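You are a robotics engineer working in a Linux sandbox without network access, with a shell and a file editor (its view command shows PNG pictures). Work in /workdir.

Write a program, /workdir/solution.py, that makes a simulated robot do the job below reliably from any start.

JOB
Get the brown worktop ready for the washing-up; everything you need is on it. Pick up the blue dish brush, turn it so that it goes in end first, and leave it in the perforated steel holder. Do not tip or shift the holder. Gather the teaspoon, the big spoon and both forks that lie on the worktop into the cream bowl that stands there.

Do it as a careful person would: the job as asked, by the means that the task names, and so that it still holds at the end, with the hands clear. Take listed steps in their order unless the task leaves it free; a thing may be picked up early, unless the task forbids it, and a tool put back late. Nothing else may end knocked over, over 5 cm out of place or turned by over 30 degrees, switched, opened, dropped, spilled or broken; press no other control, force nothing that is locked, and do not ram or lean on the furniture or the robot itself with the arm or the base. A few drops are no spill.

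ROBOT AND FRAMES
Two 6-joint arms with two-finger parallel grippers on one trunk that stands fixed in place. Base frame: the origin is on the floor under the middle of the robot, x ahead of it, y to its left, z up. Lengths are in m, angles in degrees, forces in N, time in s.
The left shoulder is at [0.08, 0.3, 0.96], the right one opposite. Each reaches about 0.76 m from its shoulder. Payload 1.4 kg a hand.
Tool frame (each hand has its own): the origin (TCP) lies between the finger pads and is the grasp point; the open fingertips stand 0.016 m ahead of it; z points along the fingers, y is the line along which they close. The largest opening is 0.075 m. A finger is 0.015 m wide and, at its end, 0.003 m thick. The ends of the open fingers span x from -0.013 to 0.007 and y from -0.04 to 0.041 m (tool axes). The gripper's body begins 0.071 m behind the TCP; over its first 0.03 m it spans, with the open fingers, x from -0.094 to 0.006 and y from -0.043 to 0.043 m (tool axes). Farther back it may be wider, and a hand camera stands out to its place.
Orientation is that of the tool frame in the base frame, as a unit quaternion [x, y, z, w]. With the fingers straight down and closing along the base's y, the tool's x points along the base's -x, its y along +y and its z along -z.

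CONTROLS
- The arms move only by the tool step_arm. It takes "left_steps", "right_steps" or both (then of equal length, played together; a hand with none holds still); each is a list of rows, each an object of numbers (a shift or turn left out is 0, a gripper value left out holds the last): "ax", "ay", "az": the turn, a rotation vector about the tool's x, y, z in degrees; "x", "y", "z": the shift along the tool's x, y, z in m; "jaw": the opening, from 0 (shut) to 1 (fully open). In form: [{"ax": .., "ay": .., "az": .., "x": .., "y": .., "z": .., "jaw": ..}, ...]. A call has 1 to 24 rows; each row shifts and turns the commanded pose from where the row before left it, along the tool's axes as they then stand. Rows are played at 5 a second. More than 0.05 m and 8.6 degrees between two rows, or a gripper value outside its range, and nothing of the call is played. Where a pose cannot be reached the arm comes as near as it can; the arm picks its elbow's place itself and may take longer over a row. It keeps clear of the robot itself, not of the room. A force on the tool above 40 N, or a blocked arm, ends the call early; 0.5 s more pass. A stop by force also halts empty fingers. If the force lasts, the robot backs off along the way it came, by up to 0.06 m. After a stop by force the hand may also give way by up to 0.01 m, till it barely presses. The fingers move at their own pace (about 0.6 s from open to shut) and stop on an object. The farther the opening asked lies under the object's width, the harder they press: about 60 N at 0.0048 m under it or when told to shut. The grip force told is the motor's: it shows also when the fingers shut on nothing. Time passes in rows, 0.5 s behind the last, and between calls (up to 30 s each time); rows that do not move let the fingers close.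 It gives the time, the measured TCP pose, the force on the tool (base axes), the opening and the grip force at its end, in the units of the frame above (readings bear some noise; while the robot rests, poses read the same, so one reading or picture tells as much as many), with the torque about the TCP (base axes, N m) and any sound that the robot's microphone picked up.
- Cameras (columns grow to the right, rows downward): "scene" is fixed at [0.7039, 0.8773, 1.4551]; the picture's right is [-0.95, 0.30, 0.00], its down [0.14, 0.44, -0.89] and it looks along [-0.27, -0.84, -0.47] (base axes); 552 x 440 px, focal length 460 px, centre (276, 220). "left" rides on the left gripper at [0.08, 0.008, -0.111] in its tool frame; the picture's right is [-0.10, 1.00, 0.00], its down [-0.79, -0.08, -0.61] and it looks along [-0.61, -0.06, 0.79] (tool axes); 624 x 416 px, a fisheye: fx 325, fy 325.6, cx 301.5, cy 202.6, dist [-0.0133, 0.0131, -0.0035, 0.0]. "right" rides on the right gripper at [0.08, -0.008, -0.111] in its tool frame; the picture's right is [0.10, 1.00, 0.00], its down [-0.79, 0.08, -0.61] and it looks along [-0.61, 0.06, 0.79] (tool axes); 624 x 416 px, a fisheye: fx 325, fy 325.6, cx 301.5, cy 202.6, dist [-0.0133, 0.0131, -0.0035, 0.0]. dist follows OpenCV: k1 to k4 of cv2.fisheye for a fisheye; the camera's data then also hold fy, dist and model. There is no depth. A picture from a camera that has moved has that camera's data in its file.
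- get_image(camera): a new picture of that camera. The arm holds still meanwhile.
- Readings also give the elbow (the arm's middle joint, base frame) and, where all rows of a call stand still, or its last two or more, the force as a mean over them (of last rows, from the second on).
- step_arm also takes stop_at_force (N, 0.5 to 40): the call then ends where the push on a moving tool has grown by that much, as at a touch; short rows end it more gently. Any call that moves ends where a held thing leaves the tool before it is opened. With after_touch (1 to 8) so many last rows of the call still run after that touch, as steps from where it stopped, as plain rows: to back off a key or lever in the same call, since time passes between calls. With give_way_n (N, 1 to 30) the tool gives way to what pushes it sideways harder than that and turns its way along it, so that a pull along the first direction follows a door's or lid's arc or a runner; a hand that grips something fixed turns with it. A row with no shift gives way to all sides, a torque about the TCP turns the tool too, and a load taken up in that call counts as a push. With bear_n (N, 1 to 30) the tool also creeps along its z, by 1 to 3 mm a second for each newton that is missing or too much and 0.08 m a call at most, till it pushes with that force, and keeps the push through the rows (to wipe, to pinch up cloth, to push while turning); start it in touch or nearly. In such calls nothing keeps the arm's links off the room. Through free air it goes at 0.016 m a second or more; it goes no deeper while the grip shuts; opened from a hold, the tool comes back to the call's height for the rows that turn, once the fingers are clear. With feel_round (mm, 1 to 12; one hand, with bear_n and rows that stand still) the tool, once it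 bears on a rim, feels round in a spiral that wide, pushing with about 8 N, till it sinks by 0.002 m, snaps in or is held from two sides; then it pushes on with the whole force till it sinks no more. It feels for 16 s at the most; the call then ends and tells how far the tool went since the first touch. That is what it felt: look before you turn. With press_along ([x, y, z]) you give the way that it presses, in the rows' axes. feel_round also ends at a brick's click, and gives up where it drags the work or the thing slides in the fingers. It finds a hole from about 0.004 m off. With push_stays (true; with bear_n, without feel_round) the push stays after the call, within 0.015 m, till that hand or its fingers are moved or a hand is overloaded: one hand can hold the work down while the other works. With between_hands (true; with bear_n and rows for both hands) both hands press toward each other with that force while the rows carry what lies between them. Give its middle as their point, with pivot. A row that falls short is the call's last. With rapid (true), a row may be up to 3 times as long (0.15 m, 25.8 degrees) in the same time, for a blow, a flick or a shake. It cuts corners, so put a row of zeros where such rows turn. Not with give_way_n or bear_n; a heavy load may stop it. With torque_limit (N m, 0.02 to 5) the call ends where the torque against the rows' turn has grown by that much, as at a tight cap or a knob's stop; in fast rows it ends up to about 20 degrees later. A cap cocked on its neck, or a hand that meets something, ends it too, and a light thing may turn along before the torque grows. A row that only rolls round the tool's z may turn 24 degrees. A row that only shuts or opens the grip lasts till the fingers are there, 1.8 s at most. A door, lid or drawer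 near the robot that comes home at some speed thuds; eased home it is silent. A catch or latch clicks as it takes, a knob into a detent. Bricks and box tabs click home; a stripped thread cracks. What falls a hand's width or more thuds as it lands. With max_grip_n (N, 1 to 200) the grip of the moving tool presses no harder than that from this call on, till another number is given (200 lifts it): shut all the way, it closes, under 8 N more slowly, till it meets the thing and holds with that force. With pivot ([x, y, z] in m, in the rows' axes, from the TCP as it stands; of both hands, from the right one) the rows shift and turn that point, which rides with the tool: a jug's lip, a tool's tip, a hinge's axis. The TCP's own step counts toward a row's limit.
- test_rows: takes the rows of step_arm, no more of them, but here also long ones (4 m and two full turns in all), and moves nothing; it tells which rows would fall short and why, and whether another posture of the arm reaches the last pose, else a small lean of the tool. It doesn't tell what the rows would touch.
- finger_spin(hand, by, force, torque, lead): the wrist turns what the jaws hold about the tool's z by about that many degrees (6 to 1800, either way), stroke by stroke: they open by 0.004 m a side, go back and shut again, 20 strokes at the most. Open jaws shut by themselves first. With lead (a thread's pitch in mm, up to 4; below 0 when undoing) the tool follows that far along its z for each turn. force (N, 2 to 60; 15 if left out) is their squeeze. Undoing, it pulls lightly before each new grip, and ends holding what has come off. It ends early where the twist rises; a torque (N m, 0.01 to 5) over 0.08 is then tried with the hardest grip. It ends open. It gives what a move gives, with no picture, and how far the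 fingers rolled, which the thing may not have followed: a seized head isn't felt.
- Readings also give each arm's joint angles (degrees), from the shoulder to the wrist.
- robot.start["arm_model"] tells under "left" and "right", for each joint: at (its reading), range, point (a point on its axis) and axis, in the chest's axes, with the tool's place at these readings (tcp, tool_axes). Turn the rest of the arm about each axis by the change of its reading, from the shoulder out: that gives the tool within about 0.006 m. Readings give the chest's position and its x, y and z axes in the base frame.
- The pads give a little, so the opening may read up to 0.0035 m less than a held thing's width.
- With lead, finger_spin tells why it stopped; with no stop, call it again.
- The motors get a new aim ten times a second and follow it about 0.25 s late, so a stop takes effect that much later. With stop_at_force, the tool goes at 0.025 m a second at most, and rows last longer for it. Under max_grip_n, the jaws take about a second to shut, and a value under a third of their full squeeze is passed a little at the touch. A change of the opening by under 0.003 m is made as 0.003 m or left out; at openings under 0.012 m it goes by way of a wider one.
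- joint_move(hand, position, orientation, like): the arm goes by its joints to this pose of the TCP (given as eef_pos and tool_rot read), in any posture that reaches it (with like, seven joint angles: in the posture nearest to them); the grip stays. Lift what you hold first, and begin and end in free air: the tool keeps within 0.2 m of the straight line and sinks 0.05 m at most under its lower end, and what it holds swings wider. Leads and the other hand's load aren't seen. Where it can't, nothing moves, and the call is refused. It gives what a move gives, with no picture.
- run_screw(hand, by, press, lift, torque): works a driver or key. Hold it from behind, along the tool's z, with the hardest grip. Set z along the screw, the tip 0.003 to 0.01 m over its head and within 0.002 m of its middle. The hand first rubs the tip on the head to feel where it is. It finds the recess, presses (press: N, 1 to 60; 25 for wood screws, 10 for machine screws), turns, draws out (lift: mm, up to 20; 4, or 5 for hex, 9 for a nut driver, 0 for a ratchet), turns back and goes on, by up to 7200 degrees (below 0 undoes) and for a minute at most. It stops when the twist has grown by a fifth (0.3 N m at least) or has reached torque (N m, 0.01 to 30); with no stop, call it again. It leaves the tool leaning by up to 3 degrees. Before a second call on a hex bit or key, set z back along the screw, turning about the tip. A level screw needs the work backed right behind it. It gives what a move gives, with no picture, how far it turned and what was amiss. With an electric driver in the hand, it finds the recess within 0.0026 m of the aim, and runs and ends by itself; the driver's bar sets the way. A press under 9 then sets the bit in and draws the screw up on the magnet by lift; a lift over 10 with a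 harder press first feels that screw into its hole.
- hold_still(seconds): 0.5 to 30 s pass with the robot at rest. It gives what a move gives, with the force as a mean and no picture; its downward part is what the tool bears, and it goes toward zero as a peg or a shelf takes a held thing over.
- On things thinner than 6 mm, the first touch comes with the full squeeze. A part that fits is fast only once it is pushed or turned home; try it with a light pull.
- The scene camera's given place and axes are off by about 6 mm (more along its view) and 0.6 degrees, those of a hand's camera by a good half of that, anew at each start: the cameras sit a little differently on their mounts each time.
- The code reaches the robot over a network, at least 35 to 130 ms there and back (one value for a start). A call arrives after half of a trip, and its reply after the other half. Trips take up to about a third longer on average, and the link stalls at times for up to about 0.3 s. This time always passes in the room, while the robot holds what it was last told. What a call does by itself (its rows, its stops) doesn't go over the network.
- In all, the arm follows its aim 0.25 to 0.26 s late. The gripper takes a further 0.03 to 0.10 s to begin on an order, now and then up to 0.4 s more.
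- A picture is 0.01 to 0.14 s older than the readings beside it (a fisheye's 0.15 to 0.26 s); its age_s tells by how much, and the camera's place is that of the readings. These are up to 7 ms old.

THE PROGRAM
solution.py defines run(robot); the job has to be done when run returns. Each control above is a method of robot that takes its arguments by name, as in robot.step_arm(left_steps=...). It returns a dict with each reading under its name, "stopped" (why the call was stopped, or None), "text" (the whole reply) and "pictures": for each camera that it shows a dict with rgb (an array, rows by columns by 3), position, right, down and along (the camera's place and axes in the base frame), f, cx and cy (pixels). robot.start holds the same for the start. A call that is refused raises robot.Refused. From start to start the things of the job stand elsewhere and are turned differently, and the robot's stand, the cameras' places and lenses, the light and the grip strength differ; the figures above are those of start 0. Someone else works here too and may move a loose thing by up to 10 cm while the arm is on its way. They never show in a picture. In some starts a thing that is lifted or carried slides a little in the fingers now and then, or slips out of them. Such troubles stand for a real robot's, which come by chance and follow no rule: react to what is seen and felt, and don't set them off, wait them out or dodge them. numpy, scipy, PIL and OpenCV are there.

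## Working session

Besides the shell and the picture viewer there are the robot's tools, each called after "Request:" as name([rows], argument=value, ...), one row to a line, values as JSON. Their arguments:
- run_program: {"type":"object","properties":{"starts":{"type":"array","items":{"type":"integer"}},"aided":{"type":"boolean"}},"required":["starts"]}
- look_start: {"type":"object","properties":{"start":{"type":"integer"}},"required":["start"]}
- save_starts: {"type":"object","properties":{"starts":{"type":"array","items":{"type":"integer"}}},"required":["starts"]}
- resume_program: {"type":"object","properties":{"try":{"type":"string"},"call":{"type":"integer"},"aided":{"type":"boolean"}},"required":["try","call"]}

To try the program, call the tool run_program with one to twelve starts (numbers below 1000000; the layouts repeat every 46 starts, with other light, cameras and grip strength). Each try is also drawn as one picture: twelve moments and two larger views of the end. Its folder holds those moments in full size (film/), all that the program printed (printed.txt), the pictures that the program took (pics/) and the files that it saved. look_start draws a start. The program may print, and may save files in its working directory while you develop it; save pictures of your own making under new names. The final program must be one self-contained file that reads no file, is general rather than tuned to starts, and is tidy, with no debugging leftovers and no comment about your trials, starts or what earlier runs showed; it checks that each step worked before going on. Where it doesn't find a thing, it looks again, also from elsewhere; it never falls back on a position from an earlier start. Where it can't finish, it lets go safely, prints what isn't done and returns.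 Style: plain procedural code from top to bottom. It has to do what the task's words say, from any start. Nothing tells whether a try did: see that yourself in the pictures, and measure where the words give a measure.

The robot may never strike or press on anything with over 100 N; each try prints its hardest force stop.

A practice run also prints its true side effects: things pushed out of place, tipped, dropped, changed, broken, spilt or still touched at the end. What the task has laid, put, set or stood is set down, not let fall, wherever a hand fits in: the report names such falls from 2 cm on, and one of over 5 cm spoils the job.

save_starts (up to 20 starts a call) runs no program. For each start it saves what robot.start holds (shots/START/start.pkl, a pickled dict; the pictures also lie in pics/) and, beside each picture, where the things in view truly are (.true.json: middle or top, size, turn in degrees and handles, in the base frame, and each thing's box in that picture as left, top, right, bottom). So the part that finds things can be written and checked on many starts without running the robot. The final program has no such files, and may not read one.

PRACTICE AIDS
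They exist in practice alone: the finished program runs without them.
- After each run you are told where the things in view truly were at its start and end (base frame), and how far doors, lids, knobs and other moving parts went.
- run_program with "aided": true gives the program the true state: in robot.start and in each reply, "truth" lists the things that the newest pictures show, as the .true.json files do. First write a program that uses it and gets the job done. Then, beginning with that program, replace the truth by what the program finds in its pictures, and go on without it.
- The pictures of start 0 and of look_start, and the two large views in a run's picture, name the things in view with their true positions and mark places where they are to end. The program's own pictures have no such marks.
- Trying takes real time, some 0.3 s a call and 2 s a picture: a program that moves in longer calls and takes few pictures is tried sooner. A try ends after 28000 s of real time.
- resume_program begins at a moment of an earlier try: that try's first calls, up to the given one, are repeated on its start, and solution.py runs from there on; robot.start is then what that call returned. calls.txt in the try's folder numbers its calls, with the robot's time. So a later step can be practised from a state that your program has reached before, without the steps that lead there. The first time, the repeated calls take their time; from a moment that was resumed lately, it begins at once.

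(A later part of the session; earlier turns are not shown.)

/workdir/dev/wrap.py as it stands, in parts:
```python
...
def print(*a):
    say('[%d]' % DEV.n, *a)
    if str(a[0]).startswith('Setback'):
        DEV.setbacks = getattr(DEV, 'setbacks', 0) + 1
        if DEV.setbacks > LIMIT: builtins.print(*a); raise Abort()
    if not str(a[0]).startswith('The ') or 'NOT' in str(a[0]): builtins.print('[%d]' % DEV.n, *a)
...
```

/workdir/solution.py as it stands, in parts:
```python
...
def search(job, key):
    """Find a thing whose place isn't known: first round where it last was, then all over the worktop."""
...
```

View /workdir/view/a.png

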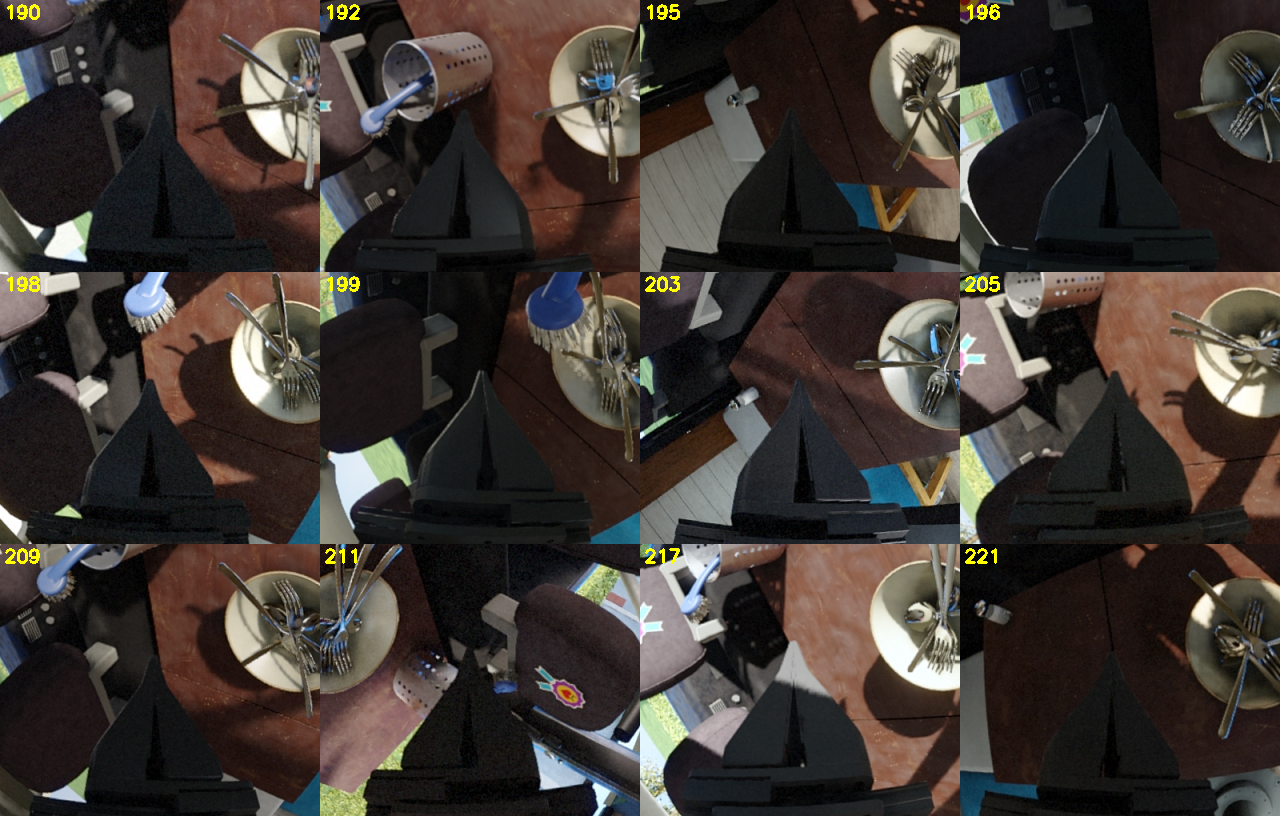

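Request:
run_program(starts=[231,233,234,235,237,240,243,247,248,261,262,264])

```text
start 231: the program ran to its end; ended at 420 s after 242 calls; force stops 0; side effects: none; picture: runs/022_start231/film.png
truly, at the start (base frame, m): dish brush middle [0.5, -0.21, 0.868], turned 0.0 degrees; cutlery holder top [0.691, -0.043, 0.852], turned -111.0 degrees; teaspoon middle [0.431, -0.026, 0.855], turned -105.0 degrees; bowl top [0.435, 0.15, 0.863], turned -92.0 degrees; spoon middle [0.433, -0.142, 0.857], turned -2.0 degrees; fork middle [0.519, 0.281, 0.859], turned -8.0 degrees; fork middle [0.476, 0.407, 0.859], turned -156.0 degrees; bowl middle [0.435, 0.15, 0.879], turned -92.0 degrees; sliding worktop middle [0.547, 0.04, 0.837], slid to 0.0 (shut 0.0, open 0.305); salt shaker middle [0.64, 0.497, 0.892], turned -90.0 degrees; cutlery holder middle [0.691, -0.043, 0.922], turned -111.0 degrees; cutlery drawer middle [0.54, 0.474, 0.564], slid to 0.0 (shut 0.0, open 0.3); plate drawer middle [0.544, 0.125, 0.535], slid to 0.0 (shut 0.0, open 0.3)
truly, at the end (base frame, m): dish brush middle [0.703, -0.017, 0.955], turned 42.0 degrees; cutlery holder top [0.691, -0.043, 0.852], turned -111.0 degrees; teaspoon middle [0.452, 0.155, 0.89], turned -142.0 degrees; bowl top [0.435, 0.15, 0.863], turned -92.0 degrees; spoon middle [0.411, 0.113, 0.899], turned 71.0 degrees; fork middle [0.415, 0.17, 0.905], turned -55.0 degrees; fork middle [0.443, 0.172, 0.911], turned -144.0 degrees; bowl middle [0.435, 0.15, 0.879], turned -92.0 degrees; salt shaker middle [0.64, 0.497, 0.892], turned -90.0 degrees
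truly, parts that move: sliding worktop slides from 0 (shut) to 305 (open) mm: 0 at the start, 0 to 0 on the way, 0 at the end; cutlery drawer slides from 0 (shut) to 300 (open) mm: 0 at the start, 0 to 0 on the way, 0 at the end; plate drawer slides from 0 (shut) to 300 (open) mm: 0 at the start, 0 to 0 on the way, 0 at the end; passenger headrest slides from 0 (shut) to 60 (open) mm: -0 at the start, -0 to -0 on the way, -0 at the end; narrow seat headrest slides from 0 (shut) to 60 (open) mm: -0 at the start, -0 to -0 on the way, -0 at the end
The brush is in the holder.
The teaspoon is in the bowl.
The big spoon is in the bowl.
The first fork is in the bowl.
The second fork is in the bowl.

start 233: the simulator could not run this start; take another

start 234: the program ran to its end; ended at 535 s after 289 calls; force stops 0; side effects: none; picture: runs/022_start234/film.png
truly, at the start (base frame, m): dish brush middle [0.62, -0.35, 0.868], turned -3.0 degrees; teaspoon middle [0.406, -0.14, 0.855], turned 138.0 degrees; bowl top [0.559, 0.045, 0.863], turned 1.0 degrees; spoon middle [0.487, -0.272, 0.857], turned 180.0 degrees; fork middle [0.567, 0.198, 0.859], turned -175.0 degrees; fork middle [0.541, 0.436, 0.859], turned -96.0 degrees; sliding worktop middle [0.547, -0.06, 0.837], slid to 0.0 (shut 0.0, open 0.305); cutlery holder middle [0.67, -0.179, 0.922], turned 169.0 degrees; bowl middle [0.559, 0.045, 0.879], turned 1.0 degrees; salt shaker middle [0.64, 0.531, 0.892], turned -90.0 degrees; cutlery drawer middle [0.54, 0.374, 0.564], slid to 0.0 (shut 0.0, open 0.3)
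truly, at the end (base frame, m): dish brush middle [0.696, -0.176, 0.954], turned -3.0 degrees; teaspoon middle [0.587, 0.042, 0.892], turned -141.0 degrees; bowl top [0.558, 0.044, 0.863], turned 0.0 degrees; spoon middle [0.6, 0.051, 0.899], turned -176.0 degrees; fork middle [0.569, 0.028, 0.911], turned 144.0 degrees; fork middle [0.546, 0.022, 0.907], turned 73.0 degrees; salt shaker middle [0.64, 0.531, 0.892], turned -90.0 degrees
truly, parts that move: sliding worktop slides from 0 (shut) to 305 (open) mm: 0 at the start, 0 to 0 on the way, 0 at the end; cutlery drawer slides from 0 (shut) to 300 (open) mm: 0 at the start, 0 to 0 on the way, 0 at the end; passenger headrest slides from 0 (shut) to 60 (open) mm: -0 at the start, -0 to -0 on the way, -0 at the end; narrow seat headrest slides from 0 (shut) to 60 (open) mm: -0 at the start, -0 to -0 on the way, -0 at the end; plate drawer slides from 0 (shut) to 300 (open) mm: 0 at the start, 0 to 0 on the way, 0 at the end
Setback: the brush doesn't go into the holder as it is held.
The brush is in the holder.
The teaspoon is in the bowl.
The big spoon is in the bowl.
The first fork is in the bowl.
The second fork is in the bowl.

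start 235: the program ran to its end; ended at 522 s after 292 calls; force stops 0; side effects: none; picture: runs/022_start235/film.png
truly, at the start (base frame, m): dish brush middle [0.472, -0.463, 0.868], turned 171.0 degrees; cutlery holder top [0.564, -0.273, 0.852], turned 89.0 degrees; teaspoon middle [0.39, -0.255, 0.855], turned 20.0 degrees; bowl top [0.519, -0.091, 0.863], turned -166.0 degrees; spoon middle [0.47, -0.385, 0.857], turned 0.0 degrees; fork middle [0.499, 0.051, 0.859], turned -177.0 degrees; fork middle [0.382, 0.18, 0.859], turned -78.0 degrees; salt shaker middle [0.64, 0.266, 0.892], turned -90.0 degrees; white caddy middle [0.487, 0.285, 0.575], turned -69.0 degrees; cutlery drawer middle [0.54, 0.224, 0.564], slid to 0.0 (shut 0.0, open 0.3); bowl middle [0.519, -0.091, 0.879], turned -166.0 degrees
truly, at the end (base frame, m): dish brush middle [0.564, -0.302, 0.955], turned -73.0 degrees; teaspoon middle [0.499, -0.082, 0.891], turned -58.0 degrees; bowl top [0.519, -0.09, 0.863], turned -165.0 degrees; spoon middle [0.484, -0.109, 0.899], turned 28.0 degrees; fork middle [0.518, -0.094, 0.917], turned 145.0 degrees; fork middle [0.49, -0.087, 0.904], turned -15.0 degrees; cutlery holder middle [0.564, -0.274, 0.922], turned 90.0 degrees; sliding worktop middle [0.547, -0.211, 0.837], slid to 0.0001 (shut 0.0, open 0.305); salt shaker middle [0.64, 0.266, 0.892], turned -90.0 degrees; bowl middle [0.519, -0.09, 0.879], turned -165.0 degrees
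truly, parts that move: cutlery drawer slides from 0 (shut) to 300 (open) mm: 0 at the start, 0 to 0 on the way, 0 at the end; sliding worktop slides from 0 (shut) to 305 (open) mm: 0 at the start, 0 to 0.1 on the way, 0.1 at the end; narrow seat headrest slides from 0 (shut) to 60 (open) mm: -0 at the start, -0 to -0 on the way, -0 at the end; passenger headrest slides from 0 (shut) to 60 (open) mm: -0 at the start, -0 to -0 on the way, -0 at the end; plate drawer slides from 0 (shut) to 300 (open) mm: 0 at the start, 0 to 0 on the way, 0 at the end
Setback: the brush isn't in the fingers.
The brush is in the holder.
The teaspoon is in the bowl.
The big spoon is in the bowl.
The first fork is in the bowl.
The second fork is in the bowl.

start 237: the program ran to its end; ended at 410 s after 239 calls; force stops 0; side effects: none; picture: runs/022_start237/film.png
truly, at the start (base frame, m): dish brush middle [0.631, -0.415, 0.868], turned 174.0 degrees; cutlery holder top [0.694, -0.25, 0.852], turned -82.0 degrees; teaspoon middle [0.416, -0.24, 0.855], turned -140.0 degrees; bowl top [0.507, -0.073, 0.863], turned -91.0 degrees; spoon middle [0.47, -0.335, 0.857], turned 0.0 degrees; fork middle [0.572, 0.058, 0.859], turned -7.0 degrees; fork middle [0.606, 0.28, 0.859], turned 75.0 degrees; salt shaker middle [0.693, 0.39, 0.892], turned -90.0 degrees; cutlery drawer middle [0.54, 0.274, 0.564], slid to 0.0 (shut 0.0, open 0.3); bowl middle [0.507, -0.073, 0.879], turned -91.0 degrees; bowl middle [0.468, -0.021, 0.6], turned -90.0 degrees
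truly, at the end (base frame, m): dish brush middle [0.685, -0.226, 0.954], turned 102.0 degrees; teaspoon middle [0.503, -0.089, 0.892], turned 120.0 degrees; bowl top [0.507, -0.073, 0.863], turned -91.0 degrees; spoon middle [0.466, -0.059, 0.899], turned -16.0 degrees; fork middle [0.486, -0.051, 0.905], turned -36.0 degrees; fork middle [0.48, -0.086, 0.904], turned 32.0 degrees; sliding worktop middle [0.547, -0.161, 0.837], slid to 0.0001 (shut 0.0, open 0.305); bowl middle [0.507, -0.073, 0.879], turned -91.0 degrees
truly, parts that move: cutlery drawer slides from 0 (shut) to 300 (open) mm: 0 at the start, 0 to 0 on the way, 0 at the end; sliding worktop slides from 0 (shut) to 305 (open) mm: 0 at the start, 0 to 0.1 on the way, 0.1 at the end; narrow seat headrest slides from 0 (shut) to 60 (open) mm: -0 at the start, -0 to -0 on the way, -0 at the end; passenger headrest slides from 0 (shut) to 60 (open) mm: -0 at the start, -0 to -0 on the way, -0 at the end
The brush is in the holder.
The teaspoon is in the bowl.
The big spoon is in the bowl.
The first fork is in the bowl.
The second fork is in the bowl.

start 240: the program ran to its end; ended at 455 s after 265 calls; force stops 0; side effects: none; picture: runs/022_start240/film.png
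truly, at the start (base frame, m): dish brush middle [0.463, -0.432, 0.868], turned 14.0 degrees; cutlery holder top [0.627, -0.272, 0.852], turned -121.0 degrees; teaspoon middle [0.381, -0.234, 0.855], turned -139.0 degrees; bowl top [0.424, -0.062, 0.863], turned -90.0 degrees; spoon middle [0.42, -0.335, 0.857], turned 0.0 degrees; fork middle [0.559, 0.1, 0.859], turned 160.0 degrees; fork middle [0.573, 0.322, 0.859], turned -172.0 degrees; salt shaker middle [0.59, 0.444, 0.892], turned -90.0 degrees; cutlery drawer middle [0.49, 0.274, 0.564], slid to 0.0 (shut 0.0, open 0.3); bowl middle [0.424, -0.062, 0.879], turned -90.0 degrees; bowl middle [0.418, -0.021, 0.6], turned -90.0 degrees
truly, at the end (base frame, m): dish brush middle [0.649, -0.263, 0.957], turned 3.0 degrees; teaspoon middle [0.431, -0.071, 0.892], turned 173.0 degrees; bowl top [0.424, -0.062, 0.863], turned -90.0 degrees; spoon middle [0.423, -0.098, 0.9], turned 91.0 degrees; fork middle [0.445, -0.071, 0.909], turned 147.0 degrees; fork middle [0.404, -0.082, 0.906], turned 55.0 degrees; salt shaker middle [0.59, 0.444, 0.892], turned -90.0 degrees; sliding worktop middle [0.497, -0.161, 0.837], slid to 0.0001 (shut 0.0, open 0.305); cutlery holder middle [0.626, -0.272, 0.922], turned -120.0 degrees; bowl middle [0.424, -0.062, 0.879], turned -90.0 degrees
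truly, parts that move: cutlery drawer slides from 0 (shut) to 300 (open) mm: 0 at the start, 0 to 0 on the way, 0 at the end; sliding worktop slides from 0 (shut) to 305 (open) mm: 0 at the start, 0 to 0.2 on the way, 0.1 at the end; passenger headrest slides from 0 (shut) to 60 (open) mm: -0 at the start, -0 to -0 on the way, -0 at the end; narrow seat headrest slides from 0 (shut) to 60 (open) mm: -0 at the start, -0 to -0 on the way, -0 at the end
Setback: the teaspoon isn't in the fingers.
The brush is in the holder.
The teaspoon is in the bowl.
The big spoon is in the bowl.
The first fork is in the bowl.
The second fork is in the bowl.

start 243: the program ran to its end; ended at 459 s after 266 calls; force stops 0; side effects: none; picture: runs/022_start243/film.png
truly, at the start (base frame, m): dish brush middle [0.549, -0.428, 0.868], turned 16.0 degrees; cutlery holder top [0.629, -0.18, 0.852], turned -158.0 degrees; teaspoon middle [0.432, -0.225, 0.855], turned 135.0 degrees; bowl top [0.412, -0.056, 0.863], turned -86.0 degrees; spoon middle [0.47, -0.335, 0.857], turned 0.0 degrees; fork middle [0.447, 0.097, 0.859], turned 5.0 degrees; fork middle [0.453, 0.204, 0.859], turned -154.0 degrees; salt shaker middle [0.64, 0.435, 0.892], turned -90.0 degrees; cutlery drawer middle [0.54, 0.274, 0.564], slid to 0.0 (shut 0.0, open 0.3); bowl middle [0.412, -0.056, 0.879], turned -86.0 degrees; bowl middle [0.468, -0.021, 0.6], turned -90.0 degrees
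truly, at the end (base frame, m): dish brush middle [0.653, -0.167, 0.954], turned 11.0 degrees; cutlery holder top [0.629, -0.18, 0.852], turned -159.0 degrees; teaspoon middle [0.43, -0.05, 0.891], turned -136.0 degrees; bowl top [0.411, -0.056, 0.863], turned -86.0 degrees; spoon middle [0.414, -0.095, 0.899], turned 95.0 degrees; fork middle [0.419, -0.025, 0.907], turned -129.0 degrees; fork middle [0.426, -0.037, 0.908], turned -133.0 degrees; bowl middle [0.411, -0.056, 0.879], turned -86.0 degrees; salt shaker middle [0.64, 0.435, 0.892], turned -90.0 degrees; sliding worktop middle [0.547, -0.161, 0.837], slid to 0.0001 (shut 0.0, open 0.305); cutlery holder middle [0.629, -0.18, 0.922], turned -159.0 degrees
truly, parts that move: cutlery drawer slides from 0 (shut) to 300 (open) mm: 0 at the start, 0 to 0 on the way, 0 at the end; sliding worktop slides from 0 (shut) to 305 (open) mm: 0 at the start, 0 to 0.1 on the way, 0.1 at the end; narrow seat headrest slides from 0 (shut) to 60 (open) mm: -0 at the start, -0 to -0 on the way, -0 at the end; passenger headrest slides from 0 (shut) to 60 (open) mm: -0 at the start, -0 to -0 on the way, -0 at the end
Setback: the first fork isn't in the fingers.
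The brush is in the holder.
The teaspoon is in the bowl.
The big spoon is in the bowl.
The first fork is in the bowl.
The second fork is in the bowl.

start 247: the program ran to its end; ended at 471 s after 260 calls; force stops 0; side effects: none; picture: runs/022_start247/film.png
truly, at the start (base frame, m): dish brush middle [0.532, -0.376, 0.868], turned 164.0 degrees; cutlery holder top [0.685, -0.119, 0.852], turned 151.0 degrees; teaspoon middle [0.435, -0.194, 0.855], turned -138.0 degrees; bowl top [0.491, -0.008, 0.863], turned -9.0 degrees; spoon middle [0.47, -0.285, 0.857], turned 0.0 degrees; fork middle [0.542, 0.138, 0.859], turned 8.0 degrees; fork middle [0.604, 0.282, 0.859], turned 142.0 degrees; bowl middle [0.491, -0.008, 0.879], turned -9.0 degrees; salt shaker middle [0.693, 0.44, 0.892], turned -90.0 degrees; cutlery drawer middle [0.54, 0.324, 0.564], slid to 0.0 (shut 0.0, open 0.3); bowl middle [0.468, 0.029, 0.6], turned -90.0 degrees; bowl middle [0.468, 0.011, 0.6], turned -91.0 degrees; sliding worktop middle [0.547, -0.11, 0.837], slid to 0.0 (shut 0.0, open 0.305)
truly, at the end (base frame, m): dish brush middle [0.658, -0.11, 0.955], turned 140.0 degrees; teaspoon middle [0.475, 0.003, 0.89], turned -62.0 degrees; bowl top [0.491, -0.008, 0.863], turned -9.0 degrees; spoon middle [0.466, -0.04, 0.899], turned 49.0 degrees; fork middle [0.463, -0.023, 0.904], turned 45.0 degrees; fork middle [0.507, -0.016, 0.911], turned 160.0 degrees
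truly, parts that move: cutlery drawer slides from 0 (shut) to 300 (open) mm: 0 at the start, 0 to 0 on the way, 0 at the end; sliding worktop slides from 0 (shut) to 305 (open) mm: 0 at the start, 0 to 0.1 on the way, 0.1 at the end; narrow seat headrest slides from 0 (shut) to 60 (open) mm: -0 at the start, -0 to -0 on the way, -0 at the end; passenger headrest slides from 0 (shut) to 60 (open) mm: -0 at the start, -0 to -0 on the way, -0 at the end
The brush is in the holder.
The teaspoon is in the bowl.
The big spoon is in the bowl.
The first fork is in the bowl.
The second fork is in the bowl.

start 248: the program ran to its end; ended at 426 s after 244 calls; force stops 0; side effects: none; picture: runs/022_start248/film.png
truly, at the start (base frame, m): dish brush middle [0.611, -0.377, 0.868], turned -165.0 degrees; cutlery holder top [0.712, -0.196, 0.852], turned 14.0 degrees; teaspoon middle [0.467, -0.192, 0.855], turned -139.0 degrees; bowl top [0.525, -0.012, 0.863], turned 99.0 degrees; spoon middle [0.52, -0.285, 0.857], turned 0.0 degrees; fork middle [0.581, 0.16, 0.859], turned 13.0 degrees; fork middle [0.572, 0.453, 0.859], turned -47.0 degrees; bowl middle [0.525, -0.012, 0.879], turned 99.0 degrees; salt shaker middle [0.69, 0.484, 0.892], turned -90.0 degrees; cutlery drawer middle [0.59, 0.324, 0.564], slid to 0.0 (shut 0.0, open 0.3); bowl middle [0.518, 0.029, 0.6], turned -90.0 degrees; bowl middle [0.518, 0.011, 0.6], turned -91.0 degrees
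truly, at the end (base frame, m): dish brush middle [0.708, -0.223, 0.955], turned -87.0 degrees; teaspoon middle [0.524, -0.022, 0.892], turned 118.0 degrees; bowl top [0.525, -0.012, 0.863], turned 99.0 degrees; spoon middle [0.503, -0.04, 0.9], turned 47.0 degrees; fork middle [0.498, -0.018, 0.906], turned 20.0 degrees; fork middle [0.515, 0.011, 0.914], turned -75.0 degrees
truly, parts that move: cutlery drawer slides from 0 (shut) to 300 (open) mm: 0 at the start, 0 to 0 on the way, 0 at the end; sliding worktop slides from 0 (shut) to 305 (open) mm: 0 at the start, 0 to 0.1 on the way, 0.1 at the end; narrow seat headrest slides from 0 (shut) to 60 (open) mm: -0 at the start, -0 to -0 on the way, -0 at the end; passenger headrest slides from 0 (shut) to 60 (open) mm: -0 at the start, -0 to -0 on the way, -0 at the end; plate drawer slides from 0 (shut) to 300 (open) mm: 0 at the start, 0 to 0 on the way, 0 at the end; cool box lid turns from 0 (shut) to 93 (open) degrees: -0 at the start, -0 to -0 on the way, -0 at the end
The brush is in the holder.
The teaspoon is in the bowl.
The big spoon is in the bowl.
The first fork is in the bowl.
The second fork is in the bowl.

start 261: the program ran to its end; ended at 430 s after 238 calls; force stops 0; side effects: none; picture: runs/022_start261/film.png
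truly, at the start (base frame, m): dish brush middle [0.529, -0.46, 0.868], turned 7.0 degrees; cutlery holder top [0.672, -0.269, 0.852], turned 88.0 degrees; teaspoon middle [0.465, -0.244, 0.855], turned -47.0 degrees; bowl top [0.479, -0.053, 0.863], turned 64.0 degrees; spoon middle [0.52, -0.385, 0.857], turned 0.0 degrees; fork middle [0.642, -0.031, 0.859], turned 81.0 degrees; fork middle [0.582, 0.301, 0.859], turned -113.0 degrees; white caddy middle [0.537, 0.285, 0.575], turned -69.0 degrees; salt shaker middle [0.746, 0.34, 0.892], turned -90.0 degrees; bowl middle [0.479, -0.053, 0.879], turned 64.0 degrees; cutlery drawer middle [0.59, 0.224, 0.564], slid to 0.0 (shut 0.0, open 0.3)
truly, at the end (base frame, m): dish brush middle [0.697, -0.276, 0.954], turned -10.0 degrees; cutlery holder top [0.672, -0.268, 0.852], turned 88.0 degrees; teaspoon middle [0.479, -0.072, 0.89], turned 114.0 degrees; bowl top [0.479, -0.053, 0.863], turned 64.0 degrees; spoon middle [0.476, -0.093, 0.899], turned 74.0 degrees; fork middle [0.457, -0.078, 0.908], turned 71.0 degrees; fork middle [0.503, -0.04, 0.906], turned -151.0 degrees; sliding worktop middle [0.597, -0.21, 0.837], slid to 0.0 (shut 0.0, open 0.305); cutlery holder middle [0.672, -0.268, 0.922], turned 88.0 degrees; bowl middle [0.479, -0.053, 0.879], turned 64.0 degrees
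truly, parts that move: cutlery drawer slides from 0 (shut) to 300 (open) mm: 0 at the start, 0 to 0 on the way, 0 at the end; sliding worktop slides from 0 (shut) to 305 (open) mm: 0 at the start, 0 to 0 on the way, 0 at the end; narrow seat headrest slides from 0 (shut) to 60 (open) mm: -0 at the start, -0 to -0 on the way, -0 at the end; passenger headrest slides from 0 (shut) to 60 (open) mm: -0 at the start, -0 to -0 on the way, -0 at the end; cool box lid turns from 0 (shut) to 93 (open) degrees: -0 at the start, -0 to -0 on the way, -0 at the end
The brush is in the holder.
The teaspoon is in the bowl.
The big spoon is in the bowl.
The first fork is in the bowl.
The second fork is in the bowl.

start 262: the program ran to its end; ended at 514 s after 277 calls; force stops 0; side effects: none; picture: runs/022_start262/film.png
truly, at the start (base frame, m): dish brush middle [0.608, -0.435, 0.868], turned 171.0 degrees; cutlery holder top [0.719, -0.21, 0.852], turned -21.0 degrees; teaspoon middle [0.494, -0.259, 0.855], turned -171.0 degrees; bowl top [0.48, -0.052, 0.863], turned -17.0 degrees; spoon middle [0.492, -0.343, 0.857], turned 176.0 degrees; fork middle [0.55, 0.08, 0.859], turned 0.0 degrees; fork middle [0.505, 0.318, 0.859], turned -3.0 degrees; salt shaker middle [0.69, 0.32, 0.892], turned -90.0 degrees; white caddy middle [0.537, 0.335, 0.575], turned -69.0 degrees; bowl middle [0.48, -0.052, 0.879], turned -17.0 degrees; cutlery drawer middle [0.59, 0.274, 0.564], slid to 0.0 (shut 0.0, open 0.3)
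truly, at the end (base frame, m): dish brush middle [0.705, -0.235, 0.956], turned -103.0 degrees; teaspoon middle [0.482, -0.04, 0.891], turned -84.0 degrees; bowl top [0.48, -0.052, 0.863], turned -17.0 degrees; spoon middle [0.509, -0.033, 0.9], turned -151.0 degrees; fork middle [0.456, -0.041, 0.907], turned -38.0 degrees; fork middle [0.456, -0.049, 0.909], turned -18.0 degrees; bowl middle [0.48, -0.052, 0.879], turned -17.0 degrees
truly, parts that move: cutlery drawer slides from 0 (shut) to 300 (open) mm: 0 at the start, 0 to 0 on the way, 0 at the end; sliding worktop slides from 0 (shut) to 305 (open) mm: 0 at the start, 0 to 0 on the way, 0 at the end; narrow seat headrest slides from 0 (shut) to 60 (open) mm: -0 at the start, -0 to -0 on the way, -0 at the end; passenger headrest slides from 0 (shut) to 60 (open) mm: -0 at the start, -0 to -0 on the way, -0 at the end; plate drawer slides from 0 (shut) to 300 (open) mm: 0 at the start, 0 to 0 on the way, 0 at the end
Setback: the brush doesn't go into the holder as it is held.
The brush is in the holder.
The teaspoon is in the bowl.
The big spoon is in the bowl.
The first fork is in the bowl.
The second fork is in the bowl.

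start 264: the program ran to its end; ended at 491 s after 283 calls; force stops 0; side effects: none; picture: runs/022_start264/film.png
truly, at the start (base frame, m): dish brush middle [0.603, -0.408, 0.868], turned -3.0 degrees; cutlery holder top [0.667, -0.23, 0.852], turned -95.0 degrees; teaspoon middle [0.421, -0.243, 0.855], turned 151.0 degrees; bowl top [0.546, -0.059, 0.863], turned 175.0 degrees; spoon middle [0.47, -0.335, 0.857], turned 0.0 degrees; fork middle [0.518, 0.072, 0.859], turned 176.0 degrees; fork middle [0.624, 0.184, 0.859], turned 179.0 degrees; salt shaker middle [0.717, 0.39, 0.892], turned -90.0 degrees; cutlery drawer middle [0.54, 0.274, 0.564], slid to 0.0 (shut 0.0, open 0.3); bowl middle [0.546, -0.059, 0.879], turned 175.0 degrees; bowl middle [0.468, -0.021, 0.6], turned -90.0 degrees
truly, at the end (base frame, m): dish brush middle [0.681, -0.206, 0.955], turned 44.0 degrees; teaspoon middle [0.528, -0.048, 0.891], turned -62.0 degrees; bowl top [0.545, -0.059, 0.863], turned 175.0 degrees; spoon middle [0.51, -0.077, 0.899], turned 25.0 degrees; fork middle [0.559, -0.076, 0.91], turned 155.0 degrees; fork middle [0.559, -0.067, 0.913], turned 156.0 degrees; sliding worktop middle [0.547, -0.16, 0.837], slid to 0.0 (shut 0.0, open 0.305); cutlery holder middle [0.667, -0.229, 0.922], turned -95.0 degrees
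truly, parts that move: cutlery drawer slides from 0 (shut) to 300 (open) mm: 0 at the start, 0 to 0 on the way, 0 at the end; sliding worktop slides from 0 (shut) to 305 (open) mm: 0 at the start, 0 to 0 on the way, 0 at the end; narrow seat headrest slides from 0 (shut) to 60 (open) mm: -0 at the start, -0 to -0 on the way, -0 at the end; passenger headrest slides from 0 (shut) to 60 (open) mm: -0 at the start, -0 to -0 on the way, -0 at the end; plate drawer slides from 0 (shut) to 300 (open) mm: 0 at the start, 0 to 0 on the way, 0 at the end
Setback: the first fork isn't in the fingers.
The brush is in the holder.
The teaspoon is in the bowl.
The big spoon is in the bowl.
The first fork is in the bowl.
The second fork is in the bowl.
```

```bash
cd /workdir/runs; python3 - <<'E'
import glob,cv2,numpy as np,os,re
ims=[]
for d in sorted(glob.glob('022_*')):
    f=[x for x in glob.glob(d+'/pics/*.png')+glob.glob(d+'/film/*.png') if re.search(r'/\d+_(left|right)\.png',x)]
    f.sort(key=lambda x:int(os.path.basename(x).split('_')[0])); e=glob.glob(d+'/film/11_*s.png')
    if not f or not e: print(d,'none'); continue
    a=cv2.resize(np.uint8(255*(cv2.imread(f[-1])/255)**.7),(300,200),interpolation=cv2.INTER_AREA); b=cv2.resize(cv2.imread(e[0]),(250,200),interpolation=cv2.INTER_AREA)
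    im=np.hstack([b,a]); cv2.putText(im,d[-3:],(4,18),0,.6,(0,255,255),2); ims.append(im)
while len(ims)%3: ims.append(ims[0]*0)
cv2.imwrite('/workdir/view/a.png',np.vstack([np.hstack(ims[i:i+3]) for i in range(0,len(ims),3)]))
E
cd /workdir; cmp solution.py runs/022_start264/solution.py && cmp solution.py runs/021_start190/solution.py && echo same; tail -42 solution.py
```

```text
same
    views = look_into(job, "bowl")
    track_neighbours(job, None, views)
    strays = [(key, thing) for key in contents(job, "bowl")
              for thing in find_on_worktop(job, key, views, job.things["bowl"].p) if thing.fit > GOOD_FIT]
    if strays:
        key, thing = max(strays, key=lambda stray: stray[1].fit)
        print("Setback: the %s lies beside the bowl." % key)
        job.done.remove(key)
        job.things[key] = thing


def attempt(job, tries, step, *arguments):
    """Do a step with empty, raised hands, beginning it anew after a setback."""
    for _ in range(tries):
        try:
            get_clear(job)
            step(job, *arguments)
            return
        except Setback as setback:
            print("Setback: %s." % setback)


def run(robot):
    errors = {hand: ERROR_USUAL for hand in SHOULDER_Y}
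    cameras = {hand: make_view(hand, robot.start["pictures"][hand], robot.start, errors) for hand in SHOULDER_Y}
    job = SimpleNamespace(robot=robot, now=robot.start, errors=errors, cameras=cameras, sags={hand: np.zeros(6) for hand in SHOULDER_Y},
                          aims={}, worktop=None, things={}, last_places={}, grips={}, lifted=[], done=[])
    try:
        find_all(job, first_look_round(job))
        for _ in range(2):
            for key in [key for key in TO_PUT_AWAY if key not in job.done]:
                attempt(job, 6, put_away, key)
            if "bowl" in job.things:
                attempt(job, 2, check_cutlery)
            if set(job.done) == set(TO_PUT_AWAY):
                break
        for hand in SHOULDER_Y:
            attempt(job, 3, wait_aside, hand)
    except Setback as setback:
        print("Stopped: %s." % setback)
    for key in TO_PUT_AWAY:
        print("The %s is %sin the %s." % (key, "" if key in job.done else "NOT ", vessel_of(key)))
```

View /workdir/view/a.png

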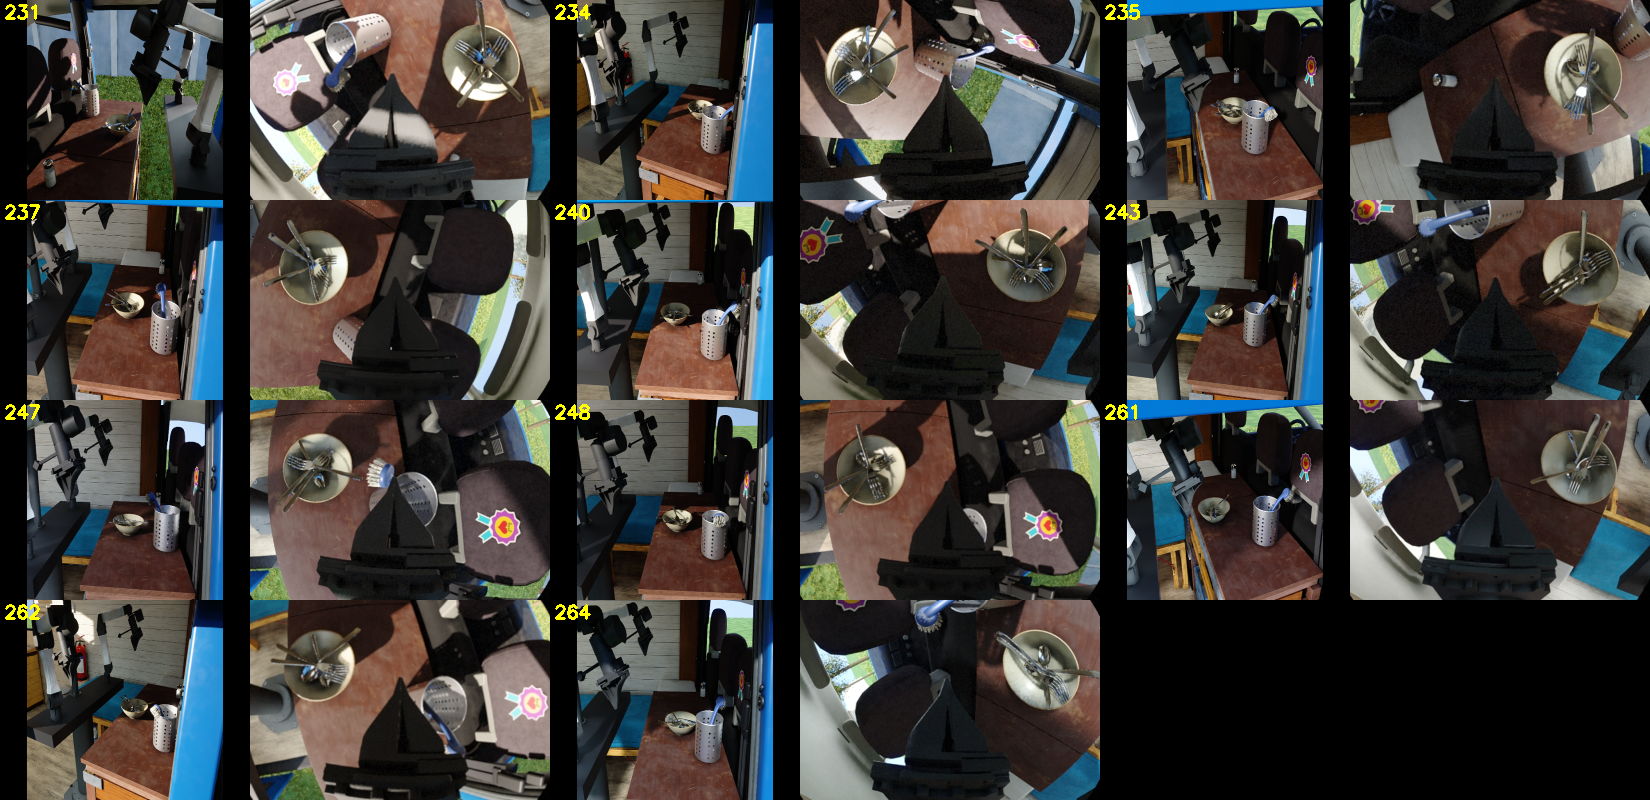

